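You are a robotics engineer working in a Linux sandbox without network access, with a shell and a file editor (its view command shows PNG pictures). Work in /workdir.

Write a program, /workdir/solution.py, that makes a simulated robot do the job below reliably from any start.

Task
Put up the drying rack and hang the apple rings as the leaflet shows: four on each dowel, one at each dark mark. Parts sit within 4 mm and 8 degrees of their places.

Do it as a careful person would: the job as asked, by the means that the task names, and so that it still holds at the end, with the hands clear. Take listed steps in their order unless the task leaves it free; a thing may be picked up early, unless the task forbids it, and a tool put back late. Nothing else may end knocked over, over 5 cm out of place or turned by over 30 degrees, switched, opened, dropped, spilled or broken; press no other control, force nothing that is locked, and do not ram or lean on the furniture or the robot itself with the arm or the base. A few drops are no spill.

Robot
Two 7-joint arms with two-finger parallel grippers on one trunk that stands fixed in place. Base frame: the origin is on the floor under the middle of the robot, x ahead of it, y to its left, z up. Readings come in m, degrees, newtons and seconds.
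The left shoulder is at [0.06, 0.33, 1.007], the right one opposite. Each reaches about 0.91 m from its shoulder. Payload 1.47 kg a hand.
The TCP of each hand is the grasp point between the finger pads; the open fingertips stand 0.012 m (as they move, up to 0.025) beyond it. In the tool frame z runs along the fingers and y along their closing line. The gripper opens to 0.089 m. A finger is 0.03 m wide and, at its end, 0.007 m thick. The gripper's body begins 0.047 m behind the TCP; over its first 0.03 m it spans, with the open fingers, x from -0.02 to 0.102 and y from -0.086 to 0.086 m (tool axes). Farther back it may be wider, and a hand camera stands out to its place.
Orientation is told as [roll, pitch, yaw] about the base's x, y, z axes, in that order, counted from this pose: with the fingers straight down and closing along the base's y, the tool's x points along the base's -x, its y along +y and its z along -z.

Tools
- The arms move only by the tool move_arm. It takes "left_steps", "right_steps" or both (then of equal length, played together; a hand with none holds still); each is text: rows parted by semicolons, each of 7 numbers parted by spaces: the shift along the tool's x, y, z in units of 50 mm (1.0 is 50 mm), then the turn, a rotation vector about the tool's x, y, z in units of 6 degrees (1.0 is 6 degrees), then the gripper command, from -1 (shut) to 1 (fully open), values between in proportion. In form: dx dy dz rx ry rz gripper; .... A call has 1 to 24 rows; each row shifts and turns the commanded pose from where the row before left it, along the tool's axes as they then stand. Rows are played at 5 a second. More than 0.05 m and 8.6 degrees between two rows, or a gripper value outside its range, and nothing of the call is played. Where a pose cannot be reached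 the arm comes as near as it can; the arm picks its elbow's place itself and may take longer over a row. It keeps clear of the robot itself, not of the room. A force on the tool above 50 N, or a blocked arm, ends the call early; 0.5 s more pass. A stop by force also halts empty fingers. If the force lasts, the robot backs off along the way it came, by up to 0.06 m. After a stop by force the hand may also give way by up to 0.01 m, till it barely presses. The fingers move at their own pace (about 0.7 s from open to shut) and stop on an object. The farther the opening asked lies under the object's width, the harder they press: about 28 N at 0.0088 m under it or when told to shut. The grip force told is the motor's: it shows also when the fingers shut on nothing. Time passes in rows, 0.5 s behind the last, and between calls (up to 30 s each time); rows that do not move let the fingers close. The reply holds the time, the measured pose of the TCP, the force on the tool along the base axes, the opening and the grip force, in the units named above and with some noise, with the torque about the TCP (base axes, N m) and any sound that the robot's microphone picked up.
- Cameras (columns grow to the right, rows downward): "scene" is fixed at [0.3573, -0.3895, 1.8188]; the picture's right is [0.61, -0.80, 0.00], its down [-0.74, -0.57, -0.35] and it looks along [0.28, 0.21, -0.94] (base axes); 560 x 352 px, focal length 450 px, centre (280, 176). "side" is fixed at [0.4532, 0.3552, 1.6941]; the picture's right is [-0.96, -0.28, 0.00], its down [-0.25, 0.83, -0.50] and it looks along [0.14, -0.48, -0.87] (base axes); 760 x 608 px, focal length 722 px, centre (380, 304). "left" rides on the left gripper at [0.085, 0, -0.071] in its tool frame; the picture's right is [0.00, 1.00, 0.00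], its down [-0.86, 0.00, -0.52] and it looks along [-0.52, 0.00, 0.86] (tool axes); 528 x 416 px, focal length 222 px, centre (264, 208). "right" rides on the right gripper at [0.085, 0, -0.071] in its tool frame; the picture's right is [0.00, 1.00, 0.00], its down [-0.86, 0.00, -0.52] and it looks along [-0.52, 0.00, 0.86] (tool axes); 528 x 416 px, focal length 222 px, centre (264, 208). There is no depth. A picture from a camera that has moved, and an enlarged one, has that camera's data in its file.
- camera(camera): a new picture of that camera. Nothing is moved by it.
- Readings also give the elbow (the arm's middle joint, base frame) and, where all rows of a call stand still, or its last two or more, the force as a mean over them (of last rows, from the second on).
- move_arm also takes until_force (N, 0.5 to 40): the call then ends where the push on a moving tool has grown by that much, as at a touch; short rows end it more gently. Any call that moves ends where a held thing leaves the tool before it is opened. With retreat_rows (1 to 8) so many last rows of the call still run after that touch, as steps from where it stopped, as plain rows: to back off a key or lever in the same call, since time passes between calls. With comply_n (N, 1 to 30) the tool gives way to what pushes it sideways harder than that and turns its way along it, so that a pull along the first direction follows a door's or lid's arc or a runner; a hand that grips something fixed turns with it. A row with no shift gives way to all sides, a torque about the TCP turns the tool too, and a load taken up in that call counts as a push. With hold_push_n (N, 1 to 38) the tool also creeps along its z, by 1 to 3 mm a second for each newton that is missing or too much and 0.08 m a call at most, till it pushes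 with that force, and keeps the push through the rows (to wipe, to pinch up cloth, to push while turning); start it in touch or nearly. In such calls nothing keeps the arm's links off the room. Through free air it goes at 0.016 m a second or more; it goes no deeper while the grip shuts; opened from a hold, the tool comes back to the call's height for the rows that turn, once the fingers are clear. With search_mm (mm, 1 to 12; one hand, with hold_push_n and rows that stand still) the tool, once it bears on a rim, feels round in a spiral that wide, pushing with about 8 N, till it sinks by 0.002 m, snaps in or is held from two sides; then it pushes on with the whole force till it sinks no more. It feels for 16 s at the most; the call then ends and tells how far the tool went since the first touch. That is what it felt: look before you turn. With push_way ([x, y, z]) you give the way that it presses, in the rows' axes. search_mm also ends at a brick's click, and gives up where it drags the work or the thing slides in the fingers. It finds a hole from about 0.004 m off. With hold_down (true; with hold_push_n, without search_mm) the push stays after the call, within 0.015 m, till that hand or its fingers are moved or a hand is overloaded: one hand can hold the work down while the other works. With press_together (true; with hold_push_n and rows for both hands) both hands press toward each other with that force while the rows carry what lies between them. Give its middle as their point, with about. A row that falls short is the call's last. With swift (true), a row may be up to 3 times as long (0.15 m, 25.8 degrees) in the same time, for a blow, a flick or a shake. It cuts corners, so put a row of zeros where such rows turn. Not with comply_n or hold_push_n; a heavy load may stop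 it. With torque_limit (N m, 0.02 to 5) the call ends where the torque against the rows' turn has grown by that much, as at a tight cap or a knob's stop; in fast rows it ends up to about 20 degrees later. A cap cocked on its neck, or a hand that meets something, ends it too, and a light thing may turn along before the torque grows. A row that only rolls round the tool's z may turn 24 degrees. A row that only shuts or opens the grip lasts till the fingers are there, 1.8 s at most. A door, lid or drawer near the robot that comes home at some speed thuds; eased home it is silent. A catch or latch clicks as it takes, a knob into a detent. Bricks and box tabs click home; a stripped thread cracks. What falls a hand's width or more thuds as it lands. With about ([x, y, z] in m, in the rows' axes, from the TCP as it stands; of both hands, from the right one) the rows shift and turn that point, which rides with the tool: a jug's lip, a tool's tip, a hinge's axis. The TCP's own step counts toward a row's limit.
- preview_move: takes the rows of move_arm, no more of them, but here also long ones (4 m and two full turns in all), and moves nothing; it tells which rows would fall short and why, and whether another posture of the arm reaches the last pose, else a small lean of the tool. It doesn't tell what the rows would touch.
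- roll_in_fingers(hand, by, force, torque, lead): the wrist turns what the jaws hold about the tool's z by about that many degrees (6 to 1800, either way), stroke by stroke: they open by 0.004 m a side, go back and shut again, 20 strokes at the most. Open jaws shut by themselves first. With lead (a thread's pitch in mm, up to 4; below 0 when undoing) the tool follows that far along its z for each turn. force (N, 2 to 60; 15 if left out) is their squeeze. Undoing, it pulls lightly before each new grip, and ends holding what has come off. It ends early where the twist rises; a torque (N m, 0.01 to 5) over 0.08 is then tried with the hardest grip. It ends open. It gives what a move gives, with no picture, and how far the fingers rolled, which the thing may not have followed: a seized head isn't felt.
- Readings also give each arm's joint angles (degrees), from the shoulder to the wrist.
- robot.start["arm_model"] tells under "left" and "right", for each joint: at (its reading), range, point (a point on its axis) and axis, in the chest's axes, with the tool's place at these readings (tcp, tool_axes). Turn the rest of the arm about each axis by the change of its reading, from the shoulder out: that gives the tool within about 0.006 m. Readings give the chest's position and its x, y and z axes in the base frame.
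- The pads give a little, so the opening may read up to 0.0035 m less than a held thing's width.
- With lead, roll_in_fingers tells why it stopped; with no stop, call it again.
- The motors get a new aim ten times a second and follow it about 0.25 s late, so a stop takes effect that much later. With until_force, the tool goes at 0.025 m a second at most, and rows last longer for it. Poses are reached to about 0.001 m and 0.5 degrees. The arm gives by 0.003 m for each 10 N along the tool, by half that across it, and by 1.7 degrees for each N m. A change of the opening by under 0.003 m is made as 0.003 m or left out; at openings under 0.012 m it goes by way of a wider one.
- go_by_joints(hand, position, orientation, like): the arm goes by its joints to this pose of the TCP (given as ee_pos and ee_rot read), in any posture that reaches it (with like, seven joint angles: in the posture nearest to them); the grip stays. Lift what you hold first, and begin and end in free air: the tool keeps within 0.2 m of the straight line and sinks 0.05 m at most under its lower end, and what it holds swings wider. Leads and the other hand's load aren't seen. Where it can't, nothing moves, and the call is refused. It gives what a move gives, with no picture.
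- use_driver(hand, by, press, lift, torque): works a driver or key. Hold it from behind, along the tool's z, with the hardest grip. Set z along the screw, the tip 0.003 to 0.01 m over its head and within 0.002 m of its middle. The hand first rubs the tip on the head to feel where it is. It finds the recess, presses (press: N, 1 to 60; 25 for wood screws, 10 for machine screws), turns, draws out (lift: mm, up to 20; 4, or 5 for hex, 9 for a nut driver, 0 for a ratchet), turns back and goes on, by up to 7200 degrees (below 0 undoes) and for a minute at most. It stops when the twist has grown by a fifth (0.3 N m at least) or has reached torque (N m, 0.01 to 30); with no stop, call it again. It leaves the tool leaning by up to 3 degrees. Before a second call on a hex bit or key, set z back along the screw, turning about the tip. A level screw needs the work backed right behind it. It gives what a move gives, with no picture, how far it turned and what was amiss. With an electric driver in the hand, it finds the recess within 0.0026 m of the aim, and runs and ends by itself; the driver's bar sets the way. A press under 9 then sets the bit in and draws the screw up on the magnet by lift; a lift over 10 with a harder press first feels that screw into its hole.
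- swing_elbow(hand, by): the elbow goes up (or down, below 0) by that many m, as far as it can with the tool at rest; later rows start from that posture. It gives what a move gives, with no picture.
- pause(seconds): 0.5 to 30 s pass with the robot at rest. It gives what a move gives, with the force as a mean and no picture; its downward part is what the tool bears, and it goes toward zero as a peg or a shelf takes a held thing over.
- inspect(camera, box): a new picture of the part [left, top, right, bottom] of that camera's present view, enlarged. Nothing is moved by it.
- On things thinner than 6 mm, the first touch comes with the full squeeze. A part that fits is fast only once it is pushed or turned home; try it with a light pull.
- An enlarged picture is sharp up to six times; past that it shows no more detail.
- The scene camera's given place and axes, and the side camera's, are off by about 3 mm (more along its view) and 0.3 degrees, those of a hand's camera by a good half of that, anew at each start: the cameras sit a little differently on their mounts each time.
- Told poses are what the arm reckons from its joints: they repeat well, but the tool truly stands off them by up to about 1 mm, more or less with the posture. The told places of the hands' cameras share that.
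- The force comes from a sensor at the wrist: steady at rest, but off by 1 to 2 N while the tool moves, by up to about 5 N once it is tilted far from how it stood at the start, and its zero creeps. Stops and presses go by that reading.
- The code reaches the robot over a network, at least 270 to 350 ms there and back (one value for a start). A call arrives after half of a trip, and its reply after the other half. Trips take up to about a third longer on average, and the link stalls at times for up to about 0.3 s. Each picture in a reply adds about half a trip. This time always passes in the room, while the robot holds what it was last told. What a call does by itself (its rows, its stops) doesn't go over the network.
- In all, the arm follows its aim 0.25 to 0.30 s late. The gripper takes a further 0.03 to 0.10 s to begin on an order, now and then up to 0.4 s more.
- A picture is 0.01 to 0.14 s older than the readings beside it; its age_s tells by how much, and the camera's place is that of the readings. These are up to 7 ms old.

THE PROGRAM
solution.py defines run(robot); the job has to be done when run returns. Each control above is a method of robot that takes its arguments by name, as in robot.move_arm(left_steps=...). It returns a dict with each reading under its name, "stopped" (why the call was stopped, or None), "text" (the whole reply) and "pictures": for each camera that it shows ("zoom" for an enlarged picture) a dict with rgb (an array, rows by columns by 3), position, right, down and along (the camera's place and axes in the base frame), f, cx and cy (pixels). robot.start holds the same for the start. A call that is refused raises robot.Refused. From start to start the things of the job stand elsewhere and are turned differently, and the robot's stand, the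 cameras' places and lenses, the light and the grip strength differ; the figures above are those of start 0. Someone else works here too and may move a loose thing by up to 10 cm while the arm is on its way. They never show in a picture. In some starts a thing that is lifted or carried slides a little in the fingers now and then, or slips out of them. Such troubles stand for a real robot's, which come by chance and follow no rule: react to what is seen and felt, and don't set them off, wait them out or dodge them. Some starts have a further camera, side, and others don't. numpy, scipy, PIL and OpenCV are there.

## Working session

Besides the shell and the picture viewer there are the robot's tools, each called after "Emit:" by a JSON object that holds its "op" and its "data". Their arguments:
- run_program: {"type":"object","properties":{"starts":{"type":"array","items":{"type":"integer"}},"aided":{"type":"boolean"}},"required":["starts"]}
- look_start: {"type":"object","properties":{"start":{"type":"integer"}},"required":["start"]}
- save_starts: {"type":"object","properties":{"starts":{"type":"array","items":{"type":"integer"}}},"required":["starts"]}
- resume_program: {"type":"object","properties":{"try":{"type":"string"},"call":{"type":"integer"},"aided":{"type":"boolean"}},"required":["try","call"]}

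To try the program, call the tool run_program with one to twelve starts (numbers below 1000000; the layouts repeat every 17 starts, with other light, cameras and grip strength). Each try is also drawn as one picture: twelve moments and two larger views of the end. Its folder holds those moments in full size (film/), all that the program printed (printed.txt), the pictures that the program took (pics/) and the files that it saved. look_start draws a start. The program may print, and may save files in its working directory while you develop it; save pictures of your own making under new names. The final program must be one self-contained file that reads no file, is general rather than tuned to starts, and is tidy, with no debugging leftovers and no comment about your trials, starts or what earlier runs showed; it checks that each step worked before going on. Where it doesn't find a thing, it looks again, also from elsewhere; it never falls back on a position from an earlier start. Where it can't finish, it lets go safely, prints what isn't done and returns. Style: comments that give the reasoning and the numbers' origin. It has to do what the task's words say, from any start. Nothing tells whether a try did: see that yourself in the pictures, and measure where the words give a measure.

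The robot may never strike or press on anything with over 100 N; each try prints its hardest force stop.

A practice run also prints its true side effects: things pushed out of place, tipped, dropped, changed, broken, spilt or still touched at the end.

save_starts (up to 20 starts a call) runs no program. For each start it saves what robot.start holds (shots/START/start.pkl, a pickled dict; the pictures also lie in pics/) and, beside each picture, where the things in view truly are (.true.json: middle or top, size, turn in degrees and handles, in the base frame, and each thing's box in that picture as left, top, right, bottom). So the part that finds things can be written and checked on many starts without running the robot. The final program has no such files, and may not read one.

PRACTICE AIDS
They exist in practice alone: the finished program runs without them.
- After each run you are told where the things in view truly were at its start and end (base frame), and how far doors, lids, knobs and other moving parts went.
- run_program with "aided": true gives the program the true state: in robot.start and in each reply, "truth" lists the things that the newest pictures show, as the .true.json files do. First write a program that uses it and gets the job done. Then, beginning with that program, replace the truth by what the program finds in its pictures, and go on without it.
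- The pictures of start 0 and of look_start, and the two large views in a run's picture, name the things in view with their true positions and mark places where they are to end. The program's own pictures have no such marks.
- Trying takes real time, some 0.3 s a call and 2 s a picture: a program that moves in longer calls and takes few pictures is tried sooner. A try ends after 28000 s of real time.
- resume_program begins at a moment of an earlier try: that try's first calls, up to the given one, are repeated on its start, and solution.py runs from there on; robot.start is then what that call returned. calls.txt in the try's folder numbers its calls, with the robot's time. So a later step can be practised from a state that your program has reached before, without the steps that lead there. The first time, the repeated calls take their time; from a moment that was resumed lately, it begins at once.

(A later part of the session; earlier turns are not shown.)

```bash
cd /workdir; wc -l src/*; cat build.sh
```

```text
   135 src/a_base.py
   293 src/b_parts.py
   115 src/c_fit.py
    94 src/d_find.py
   213 src/e_world.py
   540 src/f_hand.py
   671 src/g_job.py
   143 src/z_dev.py
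  2204 total
#!/bin/bash
cd /workdir
if [ "$1" = final ]; then cat src/[a-y]_*.py > solution.py; else cat src/[a-z]_*.py > solution.py; fi
python -m py_compile solution.py && wc -l solution.py
```

```bash
cd /workdir; cat src/a_base.py src/b_parts.py
```

```text
"""Put up the apple-ring drying rack: four posts, then the far and the near dowel with four rings each.

The rings cannot pass the posts, so a dowel is threaded in the air, as the leaflet draws it: one
hand holds it by an end, the other slides the rings to the marks, and it is then laid in the forks.
Everything is found with the hand cameras, by fitting the parts' known outlines to the pictures.
Lengths are in m, angles in degrees, places in the base frame unless said otherwise.
"""
import collections
import itertools
from functools import partial

import cv2
import numpy as np
from scipy.optimize import linprog
from scipy.spatial.transform import Rotation

X, Y, Z = np.eye(3)

# Sizes of the kit, measured in enlarged pictures of the hand cameras.
TABLE = 0.75
MAT_HALF = np.array([0.0875, 0.0875, 0.003])
REST_HALF, REST_SEAT = np.array([0.036, 0.081, 0.0095]), 0.014      # the dowels' stand, and its notches' height
BASE_HALF = np.array([0.072, 0.130, 0.010])
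SOCKET_X, SOCKET_Y, SOCKET_HALF, SOCKET_DEEP = 0.038, 0.105, 0.0095, 0.015
POST_HALF = np.array([0.009, 0.009, 0.043])
SLOT_HALF, SLOT_MOUTH, SLOT_DEEP = 0.0047, 0.0067, 0.012
DOWEL_HALF, DOWEL_R, DOWEL_TAPER, DOWEL_END_R = 0.128, 0.004, 0.003, 0.0025
MARKS, MARK_HALF = (-0.063, -0.021, 0.021, 0.063), 0.002
RING_R, FLESH_R, HOLE_R, RING_HALF = 0.0288, 0.0279, 0.0099, 0.0045
HANG = HOLE_R - DOWEL_R             # how far a ring's middle hangs under the dowel's axis
RING_GIVE = 0.004                   # asked so far under its width, the fingers hold a ring gently (about 6 N)
ROWS = SIDES = (1, -1)              # far and near; left and right


class Trouble(Exception):
    """A step did not work; the job looks around and takes it up again."""


# ---------------------------------------------------------------- poses

def norm(v):
    return np.linalg.norm(v, axis=-1)


def unit(v):
    v = np.asarray(v, float)
    return v / norm(v)[..., None]


def turn(axis, degrees):
    """Rotation matrix about a unit axis."""
    x, y, z = axis
    K = np.array([[0, -z, y], [z, 0, -x], [-y, x, 0]])
    a = np.radians(degrees)
    return np.eye(3) + np.sin(a) * K + (1 - np.cos(a)) * K @ K


def turn_of(R):
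    """Rotation vector of a matrix, in degrees."""
    return np.degrees(Rotation.from_matrix(R).as_rotvec())


def turn_by(vector):
    return Rotation.from_rotvec(np.radians(vector)).as_matrix()


def frame(z, x):
    """Axes with the given z, and x as near to the given one as can be."""
    z = unit(z)
    x = unit(x - z * (x @ z))
    return np.column_stack([x, np.cross(z, x), z])


def pointing(axis, way):
    return axis if axis @ way >= 0 else -axis


def heading_of(v):
    return np.degrees(np.arctan2(v[1], v[0]))


def angle_between(a, b):
    return np.degrees(np.arccos(np.clip(unit(a) @ unit(b), -1, 1)))


def leaning(heading, tilt):
    """Tool axes with the fingers tilted from straight down toward a heading, the camera on top."""
    return turn(Z, heading) @ turn(Y, -tilt) @ np.diag([1.0, -1.0, -1.0])


class Pose:
    """A place p and axes R (as columns)."""

    def __init__(self, p, R=np.eye(3)):
        self.p, self.R = np.array(p, float), R

    def __mul__(self, other):
        return Pose(self.at(other.p), self.R @ other.R)

    def at(self, local):
        return self.p + np.asarray(local) @ self.R.T

    def local(self, points):
        return (points - self.p) @ self.R

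    def inverse(self):
        return Pose(-self.p @ self.R, self.R.T)

    def shifted(self, by):
        return Pose(self.p + by, self.R)

    def turned(self, R, about):
        return Pose(about + R @ (self.p - about), R @ self.R)

    def squared(self, way):
        """Turned on the spot until that axis which is nearest to a direction lies along it."""
        axis = pointing(self.R[:, np.abs(way @ self.R).argmax()], way)
        return self.turned(turn(unit(np.cross(axis, way) + 1e-12), angle_between(axis, way)), self.p)

    def toward(self, other, share):
        return Pose(self.p + share * (other.p - self.p), self.R @ turn_by(share * turn_of(self.R.T @ other.R)))

    def gap_to(self, other):
        """Distance and angle to another pose."""
        return norm(other.p - self.p), norm(turn_of(self.R.T @ other.R))

    def is_near(self, other, distance, angle):
        return bool(np.all(np.less(self.gap_to(other), (distance, angle))))


def placing(local, R, place):
    """The pose with axes R whose point `local` lies at `place`."""
    return Pose(place - R @ np.asarray(local), R)


# ---------------------------------------------------------------- shapes

class Block:
    """A box, or a disc about its z, for clearances and for what hides what."""

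    def __init__(self, pose, half, disc=False):
        self.pose, self.half, self.disc = pose, np.array(half, float), disc

    def moved(self, pose):
        return Block(pose * self.pose, self.half, self.disc)

    def distance(self, points):
        q = np.abs(self.pose.local(points))
        if self.disc:
            q = np.stack([norm(q[..., :2]), q[..., 2]], -1) - self.half[1:]
        else:
            q = q - self.half
        return norm(np.maximum(q, 0)) + np.minimum(q.max(-1), 0)

    def hides(self, eye, points, margin):
        start = self.pose.local(eye)
        way = self.pose.local(points) - start
        way[np.abs(way) < 1e-9] = 1e-9
        a, b = (-self.half - margin - start) / way, (self.half + margin - start) / way
        enter, leave = np.minimum(a, b).max(1), np.maximum(a, b).min(1)
        hit = (enter < leave) & (enter < 1) & (leave > 0)
        if self.disc:
            ends = [start[:2] + t[:, None] * way[:, :2] for t in (enter, (enter + leave) / 2, leave)]
            hit &= norm(np.array(ends)).min(0) < self.half[0] + margin
        return hit

    def skin(self, spacing):
        """Points spread over the surface."""
        if self.disc:
            rim = circle(self.half[0], 0, 32)[0]
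            return self.pose.at(np.vstack([rim + self.half[2] * Z, rim - self.half[2] * Z]))
        ticks = [np.linspace(-1, 1, int(np.ceil(2 * h / spacing)) + 1) for h in self.half]
        grid = np.stack(np.meshgrid(*ticks), -1).reshape(-1, 3)
        return self.pose.at(grid[np.abs(grid).max(1) == 1] * self.half)


def span(x, y, z):
    """The block between the given bounds."""
    bounds = np.array([x, y, z], float)
    return Block(Pose(bounds.mean(1)), np.abs(bounds[:, 1] - bounds[:, 0]) / 2)


def line(a, b, spacing):
    """Points along a straight edge, clear of its corners, with its direction at each."""
    a, b = np.array(a, float), np.array(b, float)
    count = max(1, int(round(norm(b - a) / spacing)))
    return a + np.outer((np.arange(count) + 0.5) / count, b - a), np.tile(unit(b - a), (count, 1))


def circle(radius, z, count):
    a = 2 * np.pi * np.arange(count) / count
    out = np.column_stack([np.cos(a), np.sin(a), 0 * a])
    return radius * out + z * Z, np.cross(Z, out)


def joined(edges):
    return np.vstack([e[0] for e in edges]), np.vstack([e[1] for e in edges])


def only(edge, keep):
    return edge[0][keep], edge[1][keep]


def square(centre, hx, hy, spacing):
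    corners = [centre + [sx * hx, sy * hy, 0] for sx, sy in ((1, 1), (-1, 1), (-1, -1), (1, -1))]
    return [line(corners[i - 1], corners[i], spacing) for i in range(4)]


def resting(part, floors, yaws, tilts=(0,)):
    """Poses over the origin in which a part, tilted about its x, touches a floor so high over the table."""
    for floor, tilt in itertools.product(floors, tilts):
        for yaw in yaws if tilt else yaws[:part.flat_yaws]:
            R = turn(Z, yaw) @ turn(X, tilt)
            yield Pose((TABLE + floor + np.abs(R[2]) @ part.half) * Z, R)


class Part:
    """A thing on the table. `edges(eye)` gives the edges seen from there, all in its own frame.

    To be found, it tells its stuff, the ways it may lie when laid out and after a fall (both as
    arguments of `resting`), how far a fit may move it from such a guess (see `fit`), and the share
    of its outline that shows from afar. To be taken, it tells its width, and the opening with
    which the fingers come.
    """
    disc = False
    flat_yaws = None                # how many of the yaws look different while it is not tilted
    fallen = [], []
    shown = 0.42

    def __init__(self, pose):
        self.pose = pose
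        self.carried = False

    def block(self):
        return Block(self.pose, self.half, self.disc)

    def twins(self):
        """The poses in which it fills much the same space."""
        return [self.pose]

    def edges(self, eye):
        hx, hy, hz = self.half
        found = square(hz * Z, hx, hy, 0.005)
        for edge, out, reach in zip(square(-hz * Z, hx, hy, 0.01), (X, Y, -X, -Y), (hx, hy, hx, hy)):
            if eye @ out > reach:
                found.append(edge)
        return joined(found)


class Mat(Part):
    half, stuff, count = MAT_HALF, 'mat', 2
    laid_out = [0], range(0, 90, 4)
    play = [0.006, 0.006, 0, 0, 0, 3]


class Base(Part):
    """x points away from the robot, y to the left along the dowels."""
    half, stuff, count = BASE_HALF, 'dark wood', 1
    laid_out = [0], range(-45, 45, 3)
    play = [0.006, 0.006, 0, 0, 0, 3]

    def edges(self, eye):
        found = [super().edges(eye)]
        for sx, sy in itertools.product((-1, 1), repeat=2):
            found += square(np.array([sx * SOCKET_X, sy * SOCKET_Y, self.half[2]]), SOCKET_HALF, SOCKET_HALF, 0.003)
        return joined(found)

    def seat(self, row, side):
        """Where a post belongs; row is 1 for far and -1 for near, side is 1 for left."""
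        return self.pose * Pose([row * SOCKET_X, side * SOCKET_Y, self.half[2] - SOCKET_DEEP + POST_HALF[2]])

    def bed(self, row):
        """Where a dowel belongs."""
        height = self.half[2] - SOCKET_DEEP + 2 * POST_HALF[2] - SLOT_DEEP + DOWEL_R
        return self.pose * Pose([row * SOCKET_X, 0, height])


class Post(Part):
    """z points to the fork, y along its slot."""
    half, stuff, count = POST_HALF, 'light wood', 4
    width, opening = 2 * POST_HALF[0], 0.028
    flat_yaws = 1
    laid_out = [0], [0]
    fallen = [0.003, 0.02], range(0, 360, 10), (0, 90, 77, 60)
    shown = 0.35                    # its faces all have one colour
    play_in_rack = [0.001, 0.001, 0.001, 1, 1, 2]

    @property
    def upright(self):
        return self.pose.R[2, 2] > 0.99

    @property
    def play(self):
        return [0.004, 0.004, 0.002, 0, 0, 8] if self.upright else [0.004, 0.004, 0.004, 6, 6, 6]

    def twins(self):
        turns = itertools.product([0], range(0, 180, 15)) if self.upright else itertools.product((0, 180), (0, 90))
        return [self.pose * Pose(np.zeros(3), turn(X, flip) @ turn(Z, roll)) for flip, roll in turns]

    def edges(self, eye):
        h, _, top = self.half
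        floor, flare, foot = top - SLOT_DEEP, top - 0.004, -top + 0.0015       # the foot is chamfered
        facing = {(axis, s): s * eye[axis] > h for axis in (0, 1) for s in (-1, 1)}
        found = []
        for sx, sy in itertools.product((-1, 1), repeat=2):
            if facing[0, sx] or facing[1, sy]:
                found.append(line([sx * h, sy * h, foot], [sx * h, sy * h, top], 0.004))
            if eye[2] > top or facing[1, sy]:
                found.append(line([sx * SLOT_HALF, sy * h, flare], [sx * SLOT_MOUTH, sy * h, top], 0.002))
            if facing[1, sy] or eye[2] > top:
                found.append(line([sx * SLOT_HALF, sy * h, floor], [sx * SLOT_HALF, sy * h, flare], 0.003))
        for s in (-1, 1):
            if eye[2] > top or facing[0, s]:
                found.append(line([s * h, -h, top], [s * h, h, top], 0.002))
            if eye[2] > top and s * eye[0] > SLOT_HALF:
                found.append(line([s * SLOT_HALF, -h, flare], [s * SLOT_HALF, h, flare], 0.002))
            if facing[1, s] or eye[2] > top:
                found.append(line([-SLOT_HALF, s * h, floor], [SLOT_HALF, s * h, floor], 0.002))
            if facing[0, s] or eye[2] < top:
                found.append(line([s * h, -h, foot], [s * h, h, foot], 0.002))
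            if facing[1, s] or eye[2] < top:
                found.append(line([-h, s * h, foot], [h, s * h, foot], 0.002))
        found = joined(found)
        solid = [span((-h, h), (-h, h), (foot, floor))]
        solid += [span((s * SLOT_MOUTH, s * h), (-h, h), (floor, top)) for s in (-1, 1)]
        return only(found, ~np.any([b.hides(eye, found[0], -0.0002) for b in solid], 0))


class Dowel(Part):
    """y runs along it."""
    half, stuff, count = np.array([DOWEL_R, DOWEL_HALF, DOWEL_R]), 'light wood', 2
    width, opening = 2 * DOWEL_R, 0.018
    laid_out = [REST_SEAT], range(-45, 45, 2)
    fallen = [0.003, 0.02], range(-90, 90, 3), (0, 5, -5, 14, -14)
    play = [0.004, 0.006, 0.004, 2, 0, 2]
    play_in_rack = [0.001, 0.004, 0.0003, 0, 0, 0.5]

    def hanging(self, toward_left, askew=0):
        """The pose of a ring that hangs so far from the middle."""
        along = pointing(self.pose.R[:, 1], Y)
        return Pose(self.pose.p + toward_left * along - HANG * Z, turn(Z, askew) @ frame(along, Z))

    def station_of(self, place):
        return pointing(self.pose.R[:, 1], Y) @ (place - self.pose.p)

    def edges(self, eye):
        front = unit(eye * [1, 0, 1])
        across = np.cross(Y, front)
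        end = DOWEL_HALF - DOWEL_TAPER
        found = [line(s * DOWEL_R * across - end * Y, s * DOWEL_R * across + end * Y, 0.004) for s in (-1, 1)]
        for y, a in itertools.product(np.add.outer(MARKS, (-MARK_HALF, MARK_HALF)).ravel(), (-0.7, -0.25, 0.25, 0.7)):
            out = np.cos(a) * front + np.sin(a) * across
            found.append(([y * Y + DOWEL_R * out], [np.cross(Y, out)]))
        for s, a in itertools.product((-1, 1), (-0.5, -0.17, 0.17, 0.5)):
            # The outline of an end is its near rim, or its far rim where the end face is seen.
            out = (-1 if s * eye[1] > DOWEL_HALF else 1) * np.cos(a) * front + np.sin(a) * across
            found.append(([s * DOWEL_HALF * Y + DOWEL_END_R * out], [np.cross(Y, out)]))
        return joined(found)


class Tip(Part):
    """A dowel's end face and the chamfer round it, seen end-on; z points out of the dowel."""

    def edges(self, eye):
        return joined([circle(DOWEL_END_R, 0, 24), circle(DOWEL_R, -DOWEL_TAPER, 12)])


class Ring(Part):
    """z is its axis."""
    half, stuff, count = np.array([RING_R, RING_R, RING_HALF]), 'apple', 8
    width, opening = 2 * RING_R, 2 * RING_R + 0.012
    disc, flat_yaws = True, 1
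    laid_out = [0.004], [0]
    fallen = [0.003, 0.02], range(0, 360, 30), (0, 22, 45, 70, 90)
    shown = 0.55
    play = [0.004, 0.004, 0.004, 8, 8, 0]
    play_in_rack = [0.0005, 0.001, 0.004, 8, 1.5, 0]

    def edges(self, eye):
        near = RING_HALF * np.sign(eye[2])
        found = []
        for z in (near, -near):
            rim = circle(RING_R, z, 60)
            peel_seen = np.sum(unit(eye - rim[0]) * unit(rim[0] * [1, 1, 0]), 1) > 0.1
            if z == near and abs(eye[2]) > 0.1 * norm(eye):
                found += [only(rim, ~peel_seen), circle(FLESH_R, z, 60), circle(HOLE_R, z, 30)]
            else:
                found.append(only(rim, peel_seen))
        return joined(found)


def fingertip(gap):
    """How far the tips stand beyond the TCP: 12 mm when open, and they swing on 55 mm links."""
    return np.sqrt(0.055 ** 2 - (gap / 2 - 0.0089) ** 2) - 0.030


class Fingertips(Part):
    """The two tips as the hand's own camera sees them, in tool axes."""

    def __init__(self, pose, gap):
        super().__init__(pose)
        self.gap = gap

    def edges(self, eye):
        tip, g = fingertip(self.gap), self.gap / 2
        found = []
        for s in (-1, 1):
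            found += [line([0.015, s * (g + 0.0074), tip - 0.003], [0.015, s * (g + 0.0074), tip - 0.013], 0.001),
                      line([0.0141, s * (g + 0.002), tip - 0.0009], [0.0141, s * (g + 0.0065), tip - 0.0009], 0.0005)]
        return joined(found)


def hand_blocks(gap):
    """The gripper in tool axes, from the stated sizes and from pictures of it."""
    tip, g = fingertip(gap), gap / 2
    blocks = []
    for s in (-1, 1):
        blocks += [span((-0.015, 0.015), (s * g, s * (g + 0.007)), (tip - 0.039, tip)),
                   span((-0.008, 0.008), (s * g, s * (g + 0.012)), (tip - 0.055, tip - 0.005)),
                   span((-0.014, 0.014), (s * g, s * (g + 0.024)), (tip - 0.060, tip - 0.036)),
                   span((-0.014, 0.014), (0, s * (0.052 + 0.38 * gap)), (-0.075, -0.038))]
    return blocks + [span((-0.025, 0.025), (-0.05, 0.05), (-0.11, -0.047)),      # body
                     span((-0.04, 0.04), (-0.05, 0.05), (-0.25, -0.11)),         # wrist
                     span((-0.058, 0), (-0.019, 0.019), (-0.125, -0.082)),       # connector
                     Block(Pose([0.091, 0, -0.081], turn(Y, -31)), [0.014] * 3),  # camera
                     span((0.03, 0.1), (-0.008, 0.008), (-0.16, -0.09))]         # its rod
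```

```bash
cd /workdir; cat src/c_fit.py src/d_find.py src/e_world.py
```

```text
# ---------------------------------------------------------------- pictures and outline fits

def told_camera(raw):
    return Pose(raw['position'], frame(raw['along'], np.array(raw['right'])))


class Picture:
    """A picture with its camera, and the blocks that were in the way when it was taken."""

    def __init__(self, raw, camera, hands=()):
        self.rgb = cv2.GaussianBlur(raw['rgb'].astype(np.float32), (0, 0), 0.8)
        self.eye, self.axes = camera.p, camera.R.T
        self.f = raw['f']
        self.centre = np.array([raw['cx'], raw['cy']]) - 0.5
        self.size = np.array(self.rgb.shape[1::-1])
        self.hands = [b for b in hands if b.distance(self.eye) > 0.005]       # without the camera itself
        self.slopes = [cv2.Sobel(self.rgb, cv2.CV_32F, *d, scale=1 / 8) for d in ((1, 0), (0, 1))]

    def depth(self, points):
        return (points - self.eye) @ self.axes[2]

    def pixel(self, points):
        d = (points - self.eye) @ self.axes.T
        return self.centre + self.f * d[..., :2] / np.maximum(d[..., 2:], 1e-4)

    def shows(self, points, border=2):
        uv = self.pixel(points)
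        return np.all((uv > border) & (uv < self.size - 1 - border), -1)

    def sample(self, image, uv):
        uv = uv.astype(np.float32)
        return cv2.remap(image, uv[..., 0], uv[..., 1], cv2.INTER_LINEAR, borderMode=cv2.BORDER_REPLICATE)

    def outline(self, part, pose, others):
        """The part's visible edge points, and the normals of those edges in the picture."""
        points, ways = part.edges(pose.local(self.eye))
        points, ways = pose.at(points), ways @ pose.R.T
        along = self.pixel(points + 1e-4 * ways) - self.pixel(points)
        # An edge that points nearly at the camera is short in the picture: thin its points out.
        extent = norm(along) * np.maximum(self.depth(points), 1e-4) / (1e-4 * self.f)
        keep = self.shows(points) & (np.diff(np.floor(np.cumsum(np.minimum(2.5 * extent, 1))), prepend=0) > 0)
        for block in [*self.hands, *others]:
            keep &= ~block.hides(self.eye, points, 0.0005)
        return points[keep], unit(along[keep] @ [[0, 1], [-1, 0]])

    def edges_across(self, uv, normals, reach):
        """Offsets (pixels) and strengths (0 to 1) of the picture's edges along each normal."""
        steps = np.arange(-reach - 1, reach + 2)
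        where = uv[:, None] + steps[:, None] * normals[:, None]
        gx, gy = (self.sample(s, where) for s in self.slopes)
        nx, ny = normals.T[:, :, None, None]
        # Contrast relative to the brightness, so that a part in the hand's shadow counts the same.
        level = norm(self.sample(self.rgb, where)).mean(1, keepdims=True) + 50
        across = norm(gx * nx + gy * ny) / level
        lengthwise = norm(gy * nx - gx * ny) / level
        a, b, c = across[:, :-2], across[:, 1:-1], across[:, 2:]
        offsets = steps[1:-1] + np.clip(0.5 * (a - c) / np.minimum(a - 2 * b + c, -1e-9), -0.5, 0.5)
        clean = np.maximum(b - lengthwise[:, 1:-1], 0) ** 2
        return offsets, np.where((b > a) & (b >= c), clean / (clean + 0.025 ** 2), 0)


def fit(part, pictures, play, reach, others=(), start=None):
    """Move a part until its outline lies on the pictures' edges.

    `play` is how far it may be from its present pose: three lengths and three angles in its own
    axes, 0 where it cannot move. Edges are sought within `reach`. Each outline point is drawn to
    the edges near it, and "near" shrinks step by step, so clutter and shadows drop out.
    Returns the pose, the share of the outline that found an edge, and the number of points seen.
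    """
    play = np.r_[play[:3], np.radians(play[3:])]
    pose = start or part.pose
    support = count = 0
    for radius in (reach, reach / 2, reach / 4):
        rows = []
        for picture in pictures:
            points, normals = picture.outline(part, pose, others)
            if not len(points):
                continue
            uv, scale = picture.pixel(points), picture.depth(points) / picture.f
            # How far each point moves along its normal, in m, as the part shifts and turns.
            ray = (uv - picture.centre) / picture.f
            pull = np.column_stack([normals, -np.sum(normals * ray, 1)]) @ picture.axes @ pose.R
            slope = np.hstack([pull, np.cross(pose.local(points), pull)])
            window = int(np.clip(1.5 * radius / scale.min(), 3, 40))
            offsets, strengths = picture.edges_across(uv, normals, window)
            rows.append((slope * play, offsets * scale[:, None], strengths, scale[:, None]))
        count = sum(len(r[0]) for r in rows)
        if count < 8:
            return pose, 0, count
        drift = part.pose.inverse() * pose
        drift = np.r_[drift.p, np.radians(turn_of(drift.R))] / np.maximum(play, 1e-9) * (play > 0)
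        step = np.zeros(6)
        for blur in radius * 0.7 ** np.arange(1, 7):
            A, b, support = np.eye(6), -drift, 0
            for slope, offsets, strengths, scale in rows:
                miss = offsets - (slope @ step)[:, None]
                near = strengths * np.exp(-0.5 * (miss / np.maximum(blur, 0.8 * scale)) ** 2)
                # Neighbouring points share their errors: all of them together count as about 30
                # readings that are each good to 0.3 mm or half a pixel.
                weight = near / (near.sum(1, keepdims=True) + 0.15) * min(1, 30 / count)
                weight /= 0.0003 ** 2 + (0.5 * scale) ** 2
                A = A + (slope.T * weight.sum(1)) @ slope
                b = b + slope.T @ (weight * offsets).sum(1)
                support += (strengths * (np.abs(miss) < np.maximum(0.0005, scale))).max(1).sum() / count
            step = np.linalg.solve(A, b)
        step *= play
        pose = pose * Pose(step[:3], turn_by(np.degrees(step[3:])))
    return pose, support, count


def best_fit(part, pictures, play, reach, others, starts):
    """The best of the fits from several first guesses."""
    return max((fit(part, pictures, play, reach, others, s) for s in starts), key=lambda found: found[1])


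# ---------------------------------------------------------------- finding things from scratch

# Tints as (log R/G, log G/B), counted from the table's: neither shade nor a colour cast changes them.
TINTS = {'table': [(0, 0), (0.06, -0.04)], 'mat': [(-0.13, -0.25)], 'grey': [(0.2, -0.14)],
         'apple': [(0.26, 0), (0.6, 0.05), (0.9, 0.1)], 'light wood': [(0.33, 0.13), (0.35, 0.21)], 'dark wood': [(0.48, 0.27)]}
TABLE_TINT = (-0.19, 0.15)          # in white light

# The plan of the table: cells of 2 mm, over all that the arms reach.
CELL, GRID_FROM, GRID_CELLS = 0.002, np.array([0.4, -0.8]), np.array([330, 750])


def stuffs(picture):
    """For each stuff, how much each pixel looks like it (0 to 1)."""
    tint = -np.diff(np.log(picture.rgb + 4))
    table = np.array(TABLE_TINT, np.float32)
    for radius in (0.1, 0.06, 0.04):
        near = norm(tint - table) < radius
        table = tint[near].mean(0) if near.any() else table
    like = {name: np.exp(-0.5 * (np.min([norm(tint - table - t) for t in tints], 0) / 0.06) ** 2) + 1e-30
            for name, tints in TINTS.items()}
    total = sum(like.values())
    return {name: (value / total).astype(np.float32) for name, value in like.items()}


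def unhidden(picture, blocks, margin):
    """1 for the pixels that lie so many pixels or more beside all the blocks."""
    mask = np.ones(picture.rgb.shape[:2], np.float32)
    for block in blocks:
        points = block.skin(0.02)
        uv = picture.pixel(points[picture.depth(points) > 0.005])
        if len(uv) > 2:
            cv2.fillConvexPoly(mask, cv2.convexHull(uv.astype(np.int32)), 0)
    return cv2.erode(mask, np.ones((2 * margin + 1,) * 2))


class Survey:
    """Pictures from several places, laid over one another in the plan.

    A point inside a part has the part's tint in all of them; a point beside or above it does not.
    What the known blocks of a stuff cover does not count, lest they be found a second time.
    """

    def __init__(self, pictures, known):
        self.pictures = pictures
        self.masks = [unhidden(p, p.hands, 4) for p in pictures]
        self.stuffs = [{name: like * unhidden(p, known.get(name, ()), 2) for name, like in stuffs(p).items()} for p in pictures]
        self.layers = {}

    def views(self, stuff, z):
        """Each picture's plan of a stuff at a height, and which cells of it that picture shows."""
        for picture, mask, like in zip(self.pictures, self.masks, self.stuffs):
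            lens = np.array([[picture.f, 0, picture.centre[0]], [0, picture.f, picture.centre[1]], [0, 0, 1]])
            to_pixel = lens @ picture.axes @ np.column_stack([CELL * Y, CELL * X, np.r_[GRID_FROM, z] - picture.eye])
            plan = cv2.warpPerspective(np.dstack([like[stuff] * mask, mask]), to_pixel, GRID_CELLS[::-1],
                                       flags=cv2.INTER_LINEAR | cv2.WARP_INVERSE_MAP)
            yield plan[..., 0], plan[..., 1]

    def layer(self, stuff, z):
        """The share of the pictures that show the stuff, for each cell at a height."""
        key = stuff, round(z / CELL)
        if key not in self.layers:
            like, seen = np.sum(list(self.views(stuff, key[1] * CELL)), 0)
            self.layers[key] = like / (seen + 0.2)
        return self.layers[key]

    def bare(self):
        """The cells in which some picture shows the table or a mat."""
        bare = np.max([a[0] + b[0] for a, b in zip(self.views('table', TABLE), self.views('mat', TABLE))], 0) > 0.6
        return cv2.morphologyEx(bare.astype(np.uint8), cv2.MORPH_OPEN, np.ones((5, 5)))

    def likeness(self, part):
        """For each cell: how much more of the part's stuff is inside it than round it, were it there."""
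        size = np.abs(part.pose.R) @ part.half
        ticks = [CELL * np.arange(-n, n + 1) for n in (size[:2] / CELL).astype(int) + 5]
        cells = np.stack(np.meshgrid(*ticks, 0, indexing='ij'), -1)[:, :, 0]
        heights = part.pose.p[2] - np.arange(0.001 - size[2], size[2], 2 * part.half.min())
        out = np.array([part.block().distance(cells + z * Z) for z in heights])
        inside, halo = out < 0, (out > 0.002) & (out < 0.008)
        kernels = (inside / max(1, inside.sum()) - halo / halo.sum()).astype(np.float32)
        return sum(cv2.filter2D(self.layer(part.stuff, z), -1, k, borderType=cv2.BORDER_CONSTANT)
                   for z, k in zip(heights, kernels))

    def guesses(self, kind, ways, allowed):
        """The likely poses for a kind of part, the likeliest first. A part has a likeness of 0.43
        or more; other things of its tint stay under 0.35."""
        ways = list(resting(kind, *ways))
        best, which = np.zeros(GRID_CELLS, np.float32), np.zeros(GRID_CELLS, int)
        for i, way in enumerate(ways):
            likeness = self.likeness(kind(way)) * allowed
            which[likeness > best] = i
            best = np.maximum(best, likeness)
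        peaks = np.argwhere((best > 0.36) & (best == cv2.dilate(best, np.ones((9, 9)))))
        for cell in sorted(peaks, key=lambda cell: -best[tuple(cell)])[:20]:
            yield ways[which[tuple(cell)]].shifted(np.r_[GRID_FROM + CELL * cell, 0])
# ---------------------------------------------------------------- what is where

class World:
    """The things on the table. How far the job has come is read from where they are."""
    KINDS = (Base, Post, Dowel, Ring, Mat)          # those that hide others first

    def __init__(self):
        self.things = []
        self.rest = []                              # the block of the dowels' stand, once it is known
        self.middle = np.array([0.7, 0, TABLE])     # of the work: straight ahead until the base is seen
        self.belied = []                            # places where a close look did not find what was expected
        self.bare = np.zeros(GRID_CELLS, np.uint8)
        self.table = None                           # the cells that belong to the table's top
        self.tall = None                            # each cell's distance to walls, leaflets and the like

    def all(self, kind):
        return [t for t in self.things if type(t) is kind]

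    def parts(self):
        return [t for t in self.things if type(t) is not Mat]

    def others(self, part):
        return [p.block() for p in self.parts() if p is not part]

    def forget(self, *parts):
        self.things = [t for t in self.things if t not in parts]

    def missing(self):
        return [kind for kind in self.KINDS if len(self.all(kind)) < kind.count]

    def is_complete(self):
        return self.missing() in ([], [Mat])

    @property
    def base(self):
        return next(iter(self.all(Base)), None)

    # -- the rack

    def post_in(self, row, side):
        seat = self.base.seat(row, side)
        return next((p for p in self.all(Post) if norm(p.pose.p - seat.p) < SOCKET_DEEP / 2
                     and abs(p.pose.R[:, 1] @ seat.R[:, 1]) > 0.9), None)

    def dowel_in(self, row):
        bed = self.base.bed(row)
        return next((d for d in self.all(Dowel) if abs(d.pose.R[:, 1] @ bed.R[:, 1]) > 0.998
                     and np.all(np.abs(bed.local(d.pose.p)) < [0.006, 0.032, 0.006])), None)

    def rings_on(self, dowel, toward=1):
        """The rings round a dowel, in their order toward a side."""
        rings = [r for r in self.all(Ring) if dowel.block().distance(r.pose.p) < HOLE_R
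                 and abs(r.pose.R[:, 2] @ dowel.pose.R[:, 1]) > 0.6]
        return sorted(rings, key=lambda r: toward * dowel.station_of(r.pose.p))

    def placed(self):
        rings = [ring for dowel in self.all(Dowel) for ring in self.rings_on(dowel)]
        if not self.base:
            return rings
        return rings + [self.post_in(row, side) for row in ROWS for side in SIDES] + [self.dowel_in(row) for row in ROWS]

    def loose(self, kind):
        placed = self.placed()
        return [p for p in self.all(kind) if not p.carried and p not in placed]

    def is_full(self, row):
        dowel = self.base and self.dowel_in(row)
        return bool(dowel) and len(self.rings_on(dowel)) == len(MARKS)

    def faults(self):
        if not self.base:
            yield 'the base was not found'
            return
        for row, name in zip(ROWS, ('far', 'near')):
            yield from (f'a {name} post is missing' for side in SIDES if not self.post_in(row, side))
            if not self.is_full(row):
                yield f'the {name} dowel ' + ('lacks rings' if self.dowel_in(row) else 'is not in its forks')

    # -- measuring

    def in_sight(self, part, pictures, points=15):
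        return sum(len(p.outline(part, part.pose, self.others(part))[0]) for p in pictures) >= points

    def measure(self, part, pictures, play, reach=0.004, needed=0.6, starts=()):
        """Refine a part's pose from pictures; False if they do not show it there."""
        pose, support, _ = best_fit(part, pictures, play, reach, self.others(part), [part.pose, *starts])
        if support >= needed:
            part.pose = pose
        return support >= needed

    def seek(self, part, pictures, guesses, play, reach=0.004, needed=0.6):
        """The same for a part that may be at any of some poses."""
        others = self.others(part)
        pose, support, _ = max((fit(type(part)(g), pictures, play, reach, others) for g in guesses), key=lambda f: f[1])
        if support >= needed:
            part.pose = pose
        return support >= needed

    def measure_base(self, pictures, play, needed=0.6):
        """The same for the base, with all that stands on it; True also where it is out of sight."""
        riders = {p: self.base.pose.inverse() * p.pose for p in self.placed() if p and not p.carried}
        if self.in_sight(self.base, pictures) and not self.measure(self.base, pictures, play, needed=needed):
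            return False
        for rider, place in riders.items():
            rider.pose = self.base.pose * place
        return True

    def ground(self, part):
        """A part lies on something, which tells its height and tilt better than the pictures do:
        its underside takes the lowest plane that clears all beneath it. Where that hangs on the
        last 2 mm of an edge, the pictures decide."""
        level = part.pose.squared(Z)
        thick = np.abs(level.R[2]) @ part.half
        outline = (Block(level, part.half, part.disc).skin(0.01) - level.p) * [1, 1, 0]
        under = np.vstack([share * outline for share in (1, 0.8, 0.6, 0.4)])
        lower = [t for t in self.all(Base) + self.all(Ring) if t.pose.p[2] < level.p[2] - thick / 2]
        on_stand = type(part) is Dowel and abs(level.p[2] - thick - TABLE - REST_SEAT) < 0.004
        rests = []
        for margin in (-0.002, 0.002):
            heights = np.full(len(under), TABLE + REST_SEAT * on_stand)
            for floor in self.all(Mat) + lower:
                over = floor.block().distance(under + np.r_[level.p[:2], floor.pose.p[2]]) < margin
                heights[over] = np.maximum(heights[over], floor.pose.p[2] + floor.half[2])
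            a, b, height = linprog(Z, -(under + Z), -heights, bounds=(None, None)).x
            rests.append(Pose(np.r_[level.p[:2], height + thick], level.squared(unit([-a, -b, 1])).R))
        best = min(rests, key=lambda pose: pose.gap_to(part.pose)[1])
        if best.is_near(part.pose, 0.007, 9):
            part.pose = best

    # -- finding

    def distance_to_tall(self, points):
        if self.tall is None:
            return np.ones(len(points))
        cells = np.clip(np.rint((points[:, :2] - GRID_FROM) / CELL).astype(int), 0, GRID_CELLS - 1)
        return self.tall[cells[:, 0], cells[:, 1]]

    def map_table(self, survey):
        """What hides more of the table than the kit can (0.25 m square) counts as tall. A wall
        beside the table is taken to go on toward the robot."""
        self.bare |= survey.bare()
        widths = self.bare.sum(1)
        front = np.argmax(widths > widths.max() / 2)
        self.bare[:front] = 0
        self.table = cv2.morphologyEx(np.pad(self.bare, 125), cv2.MORPH_CLOSE, np.ones((125, 125)))[125:-125, 125:-125]
        free = self.table.copy()
        free[:front + 10] = self.table[front:front + 20].max(0)
        self.tall = cv2.distanceTransform(free, cv2.DIST_L2, 5) * CELL

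    def drop_moved(self, pictures):
        """Forget what is no longer where it was. Only near pictures can tell that."""
        if self.base and not self.measure_base(pictures, Base.play, Base.shown):
            self.forget(self.base)
        for thing in [t for kind in self.KINDS[1:] for t in self.loose(kind)]:
            near = [p for p in pictures if norm(p.eye - thing.pose.p) < 0.43]
            if self.in_sight(thing, near, 40):
                pose, support, _ = fit(thing, near, thing.play, 0.005, self.others(thing))
                if support < 0.8 * thing.shown or norm(pose.p - thing.pose.p) > 0.008:
                    self.forget(thing)

    def search(self, pictures, kinds=KINDS, fallen=False):
        """Search the pictures for those of some kinds that are missing."""
        survey = Survey(pictures, {Ring.stuff: [r.block() for r in self.all(Ring)],
                                   Post.stuff: [p.block() for p in self.all(Post) + self.all(Dowel)] + self.rest})
        self.map_table(survey)
        for kind in [k for k in kinds if k in self.missing()]:
            for guess in survey.guesses(kind, kind.fallen if fallen else kind.laid_out, self.table):
                # Where a close look has belied a find, more is asked the next time.
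                needed = kind.shown + 0.12 * min(2, sum(norm(guess.p - place) < 0.008 for place in self.belied))
                self.add(kind, pictures, kind(guess).twins(), kind(guess).play, needed)
        for part in self.loose(Post) + self.loose(Dowel) + self.loose(Ring):
            self.ground(part)
        self.place_rest()
        if self.base:
            self.middle = self.base.pose.p

    def search_rack(self, picture):
        """What is in the rack has much the tint of the base, so each place there is tried instead."""
        def add(kind, guesses):
            return self.add(kind, [picture], guesses, kind.play_in_rack, kind.shown + 0.1)
        for row in ROWS:
            for side in SIDES:
                add(Post, [self.base.seat(row, side)])
            add(Dowel, [self.base.bed(row) * Pose(y * Y) for y in np.arange(-0.03, 0.031, 0.006)])
        for dowel in set(self.all(Dowel)) - set(self.loose(Dowel)):
            while add(Ring, [dowel.hanging(y, askew) for y in np.arange(-0.12, 0.121, 0.005) for askew in (0, -15, 15)]):
                pass

    def add(self, kind, pictures, guesses, play, needed):
        """Take a missing thing into the list; False if the pictures show it at none of some poses."""
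        if kind not in self.missing():
            return False
        fits = [fit(kind(g), pictures, play, 0.005, self.others(None)) for g in guesses if self.is_vacant(kind(g))]
        for pose, support, count in sorted(fits, key=lambda found: -found[1]):
            if support >= needed and count >= 25 and self.is_vacant(kind(pose)):
                self.things.append(kind(pose))
                return True
        return False

    def is_vacant(self, thing):
        """Whether nothing known is where a thing would be; a dowel may pass through a ring."""
        points = Block(thing.pose, thing.half / 2).skin(0.01)
        return not any(np.mean(t.block().distance(points) < 0) > 0.3 for t in self.things
                       if {type(t), type(thing)} != {Ring, Dowel} and (type(t) is Mat) == (type(thing) is Mat))

    def place_rest(self):
        """The stand lies midway under its two dowels, 44 mm apart; under one, on either side."""
        on_it = [d.pose for d in self.loose(Dowel) if abs(d.pose.p[2] - DOWEL_R - TABLE - REST_SEAT) < 0.001]
        if on_it and not all(self.rest and self.rest[0].distance(p.p) < 0 for p in on_it):
            middle = np.mean([p.p for p in on_it], 0) * [1, 1, 0] + (TABLE + REST_HALF[2]) * Z
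            self.rest = [Block(Pose(middle, on_it[0].R), REST_HALF + 0.022 * X * (len(on_it) == 1))]
```

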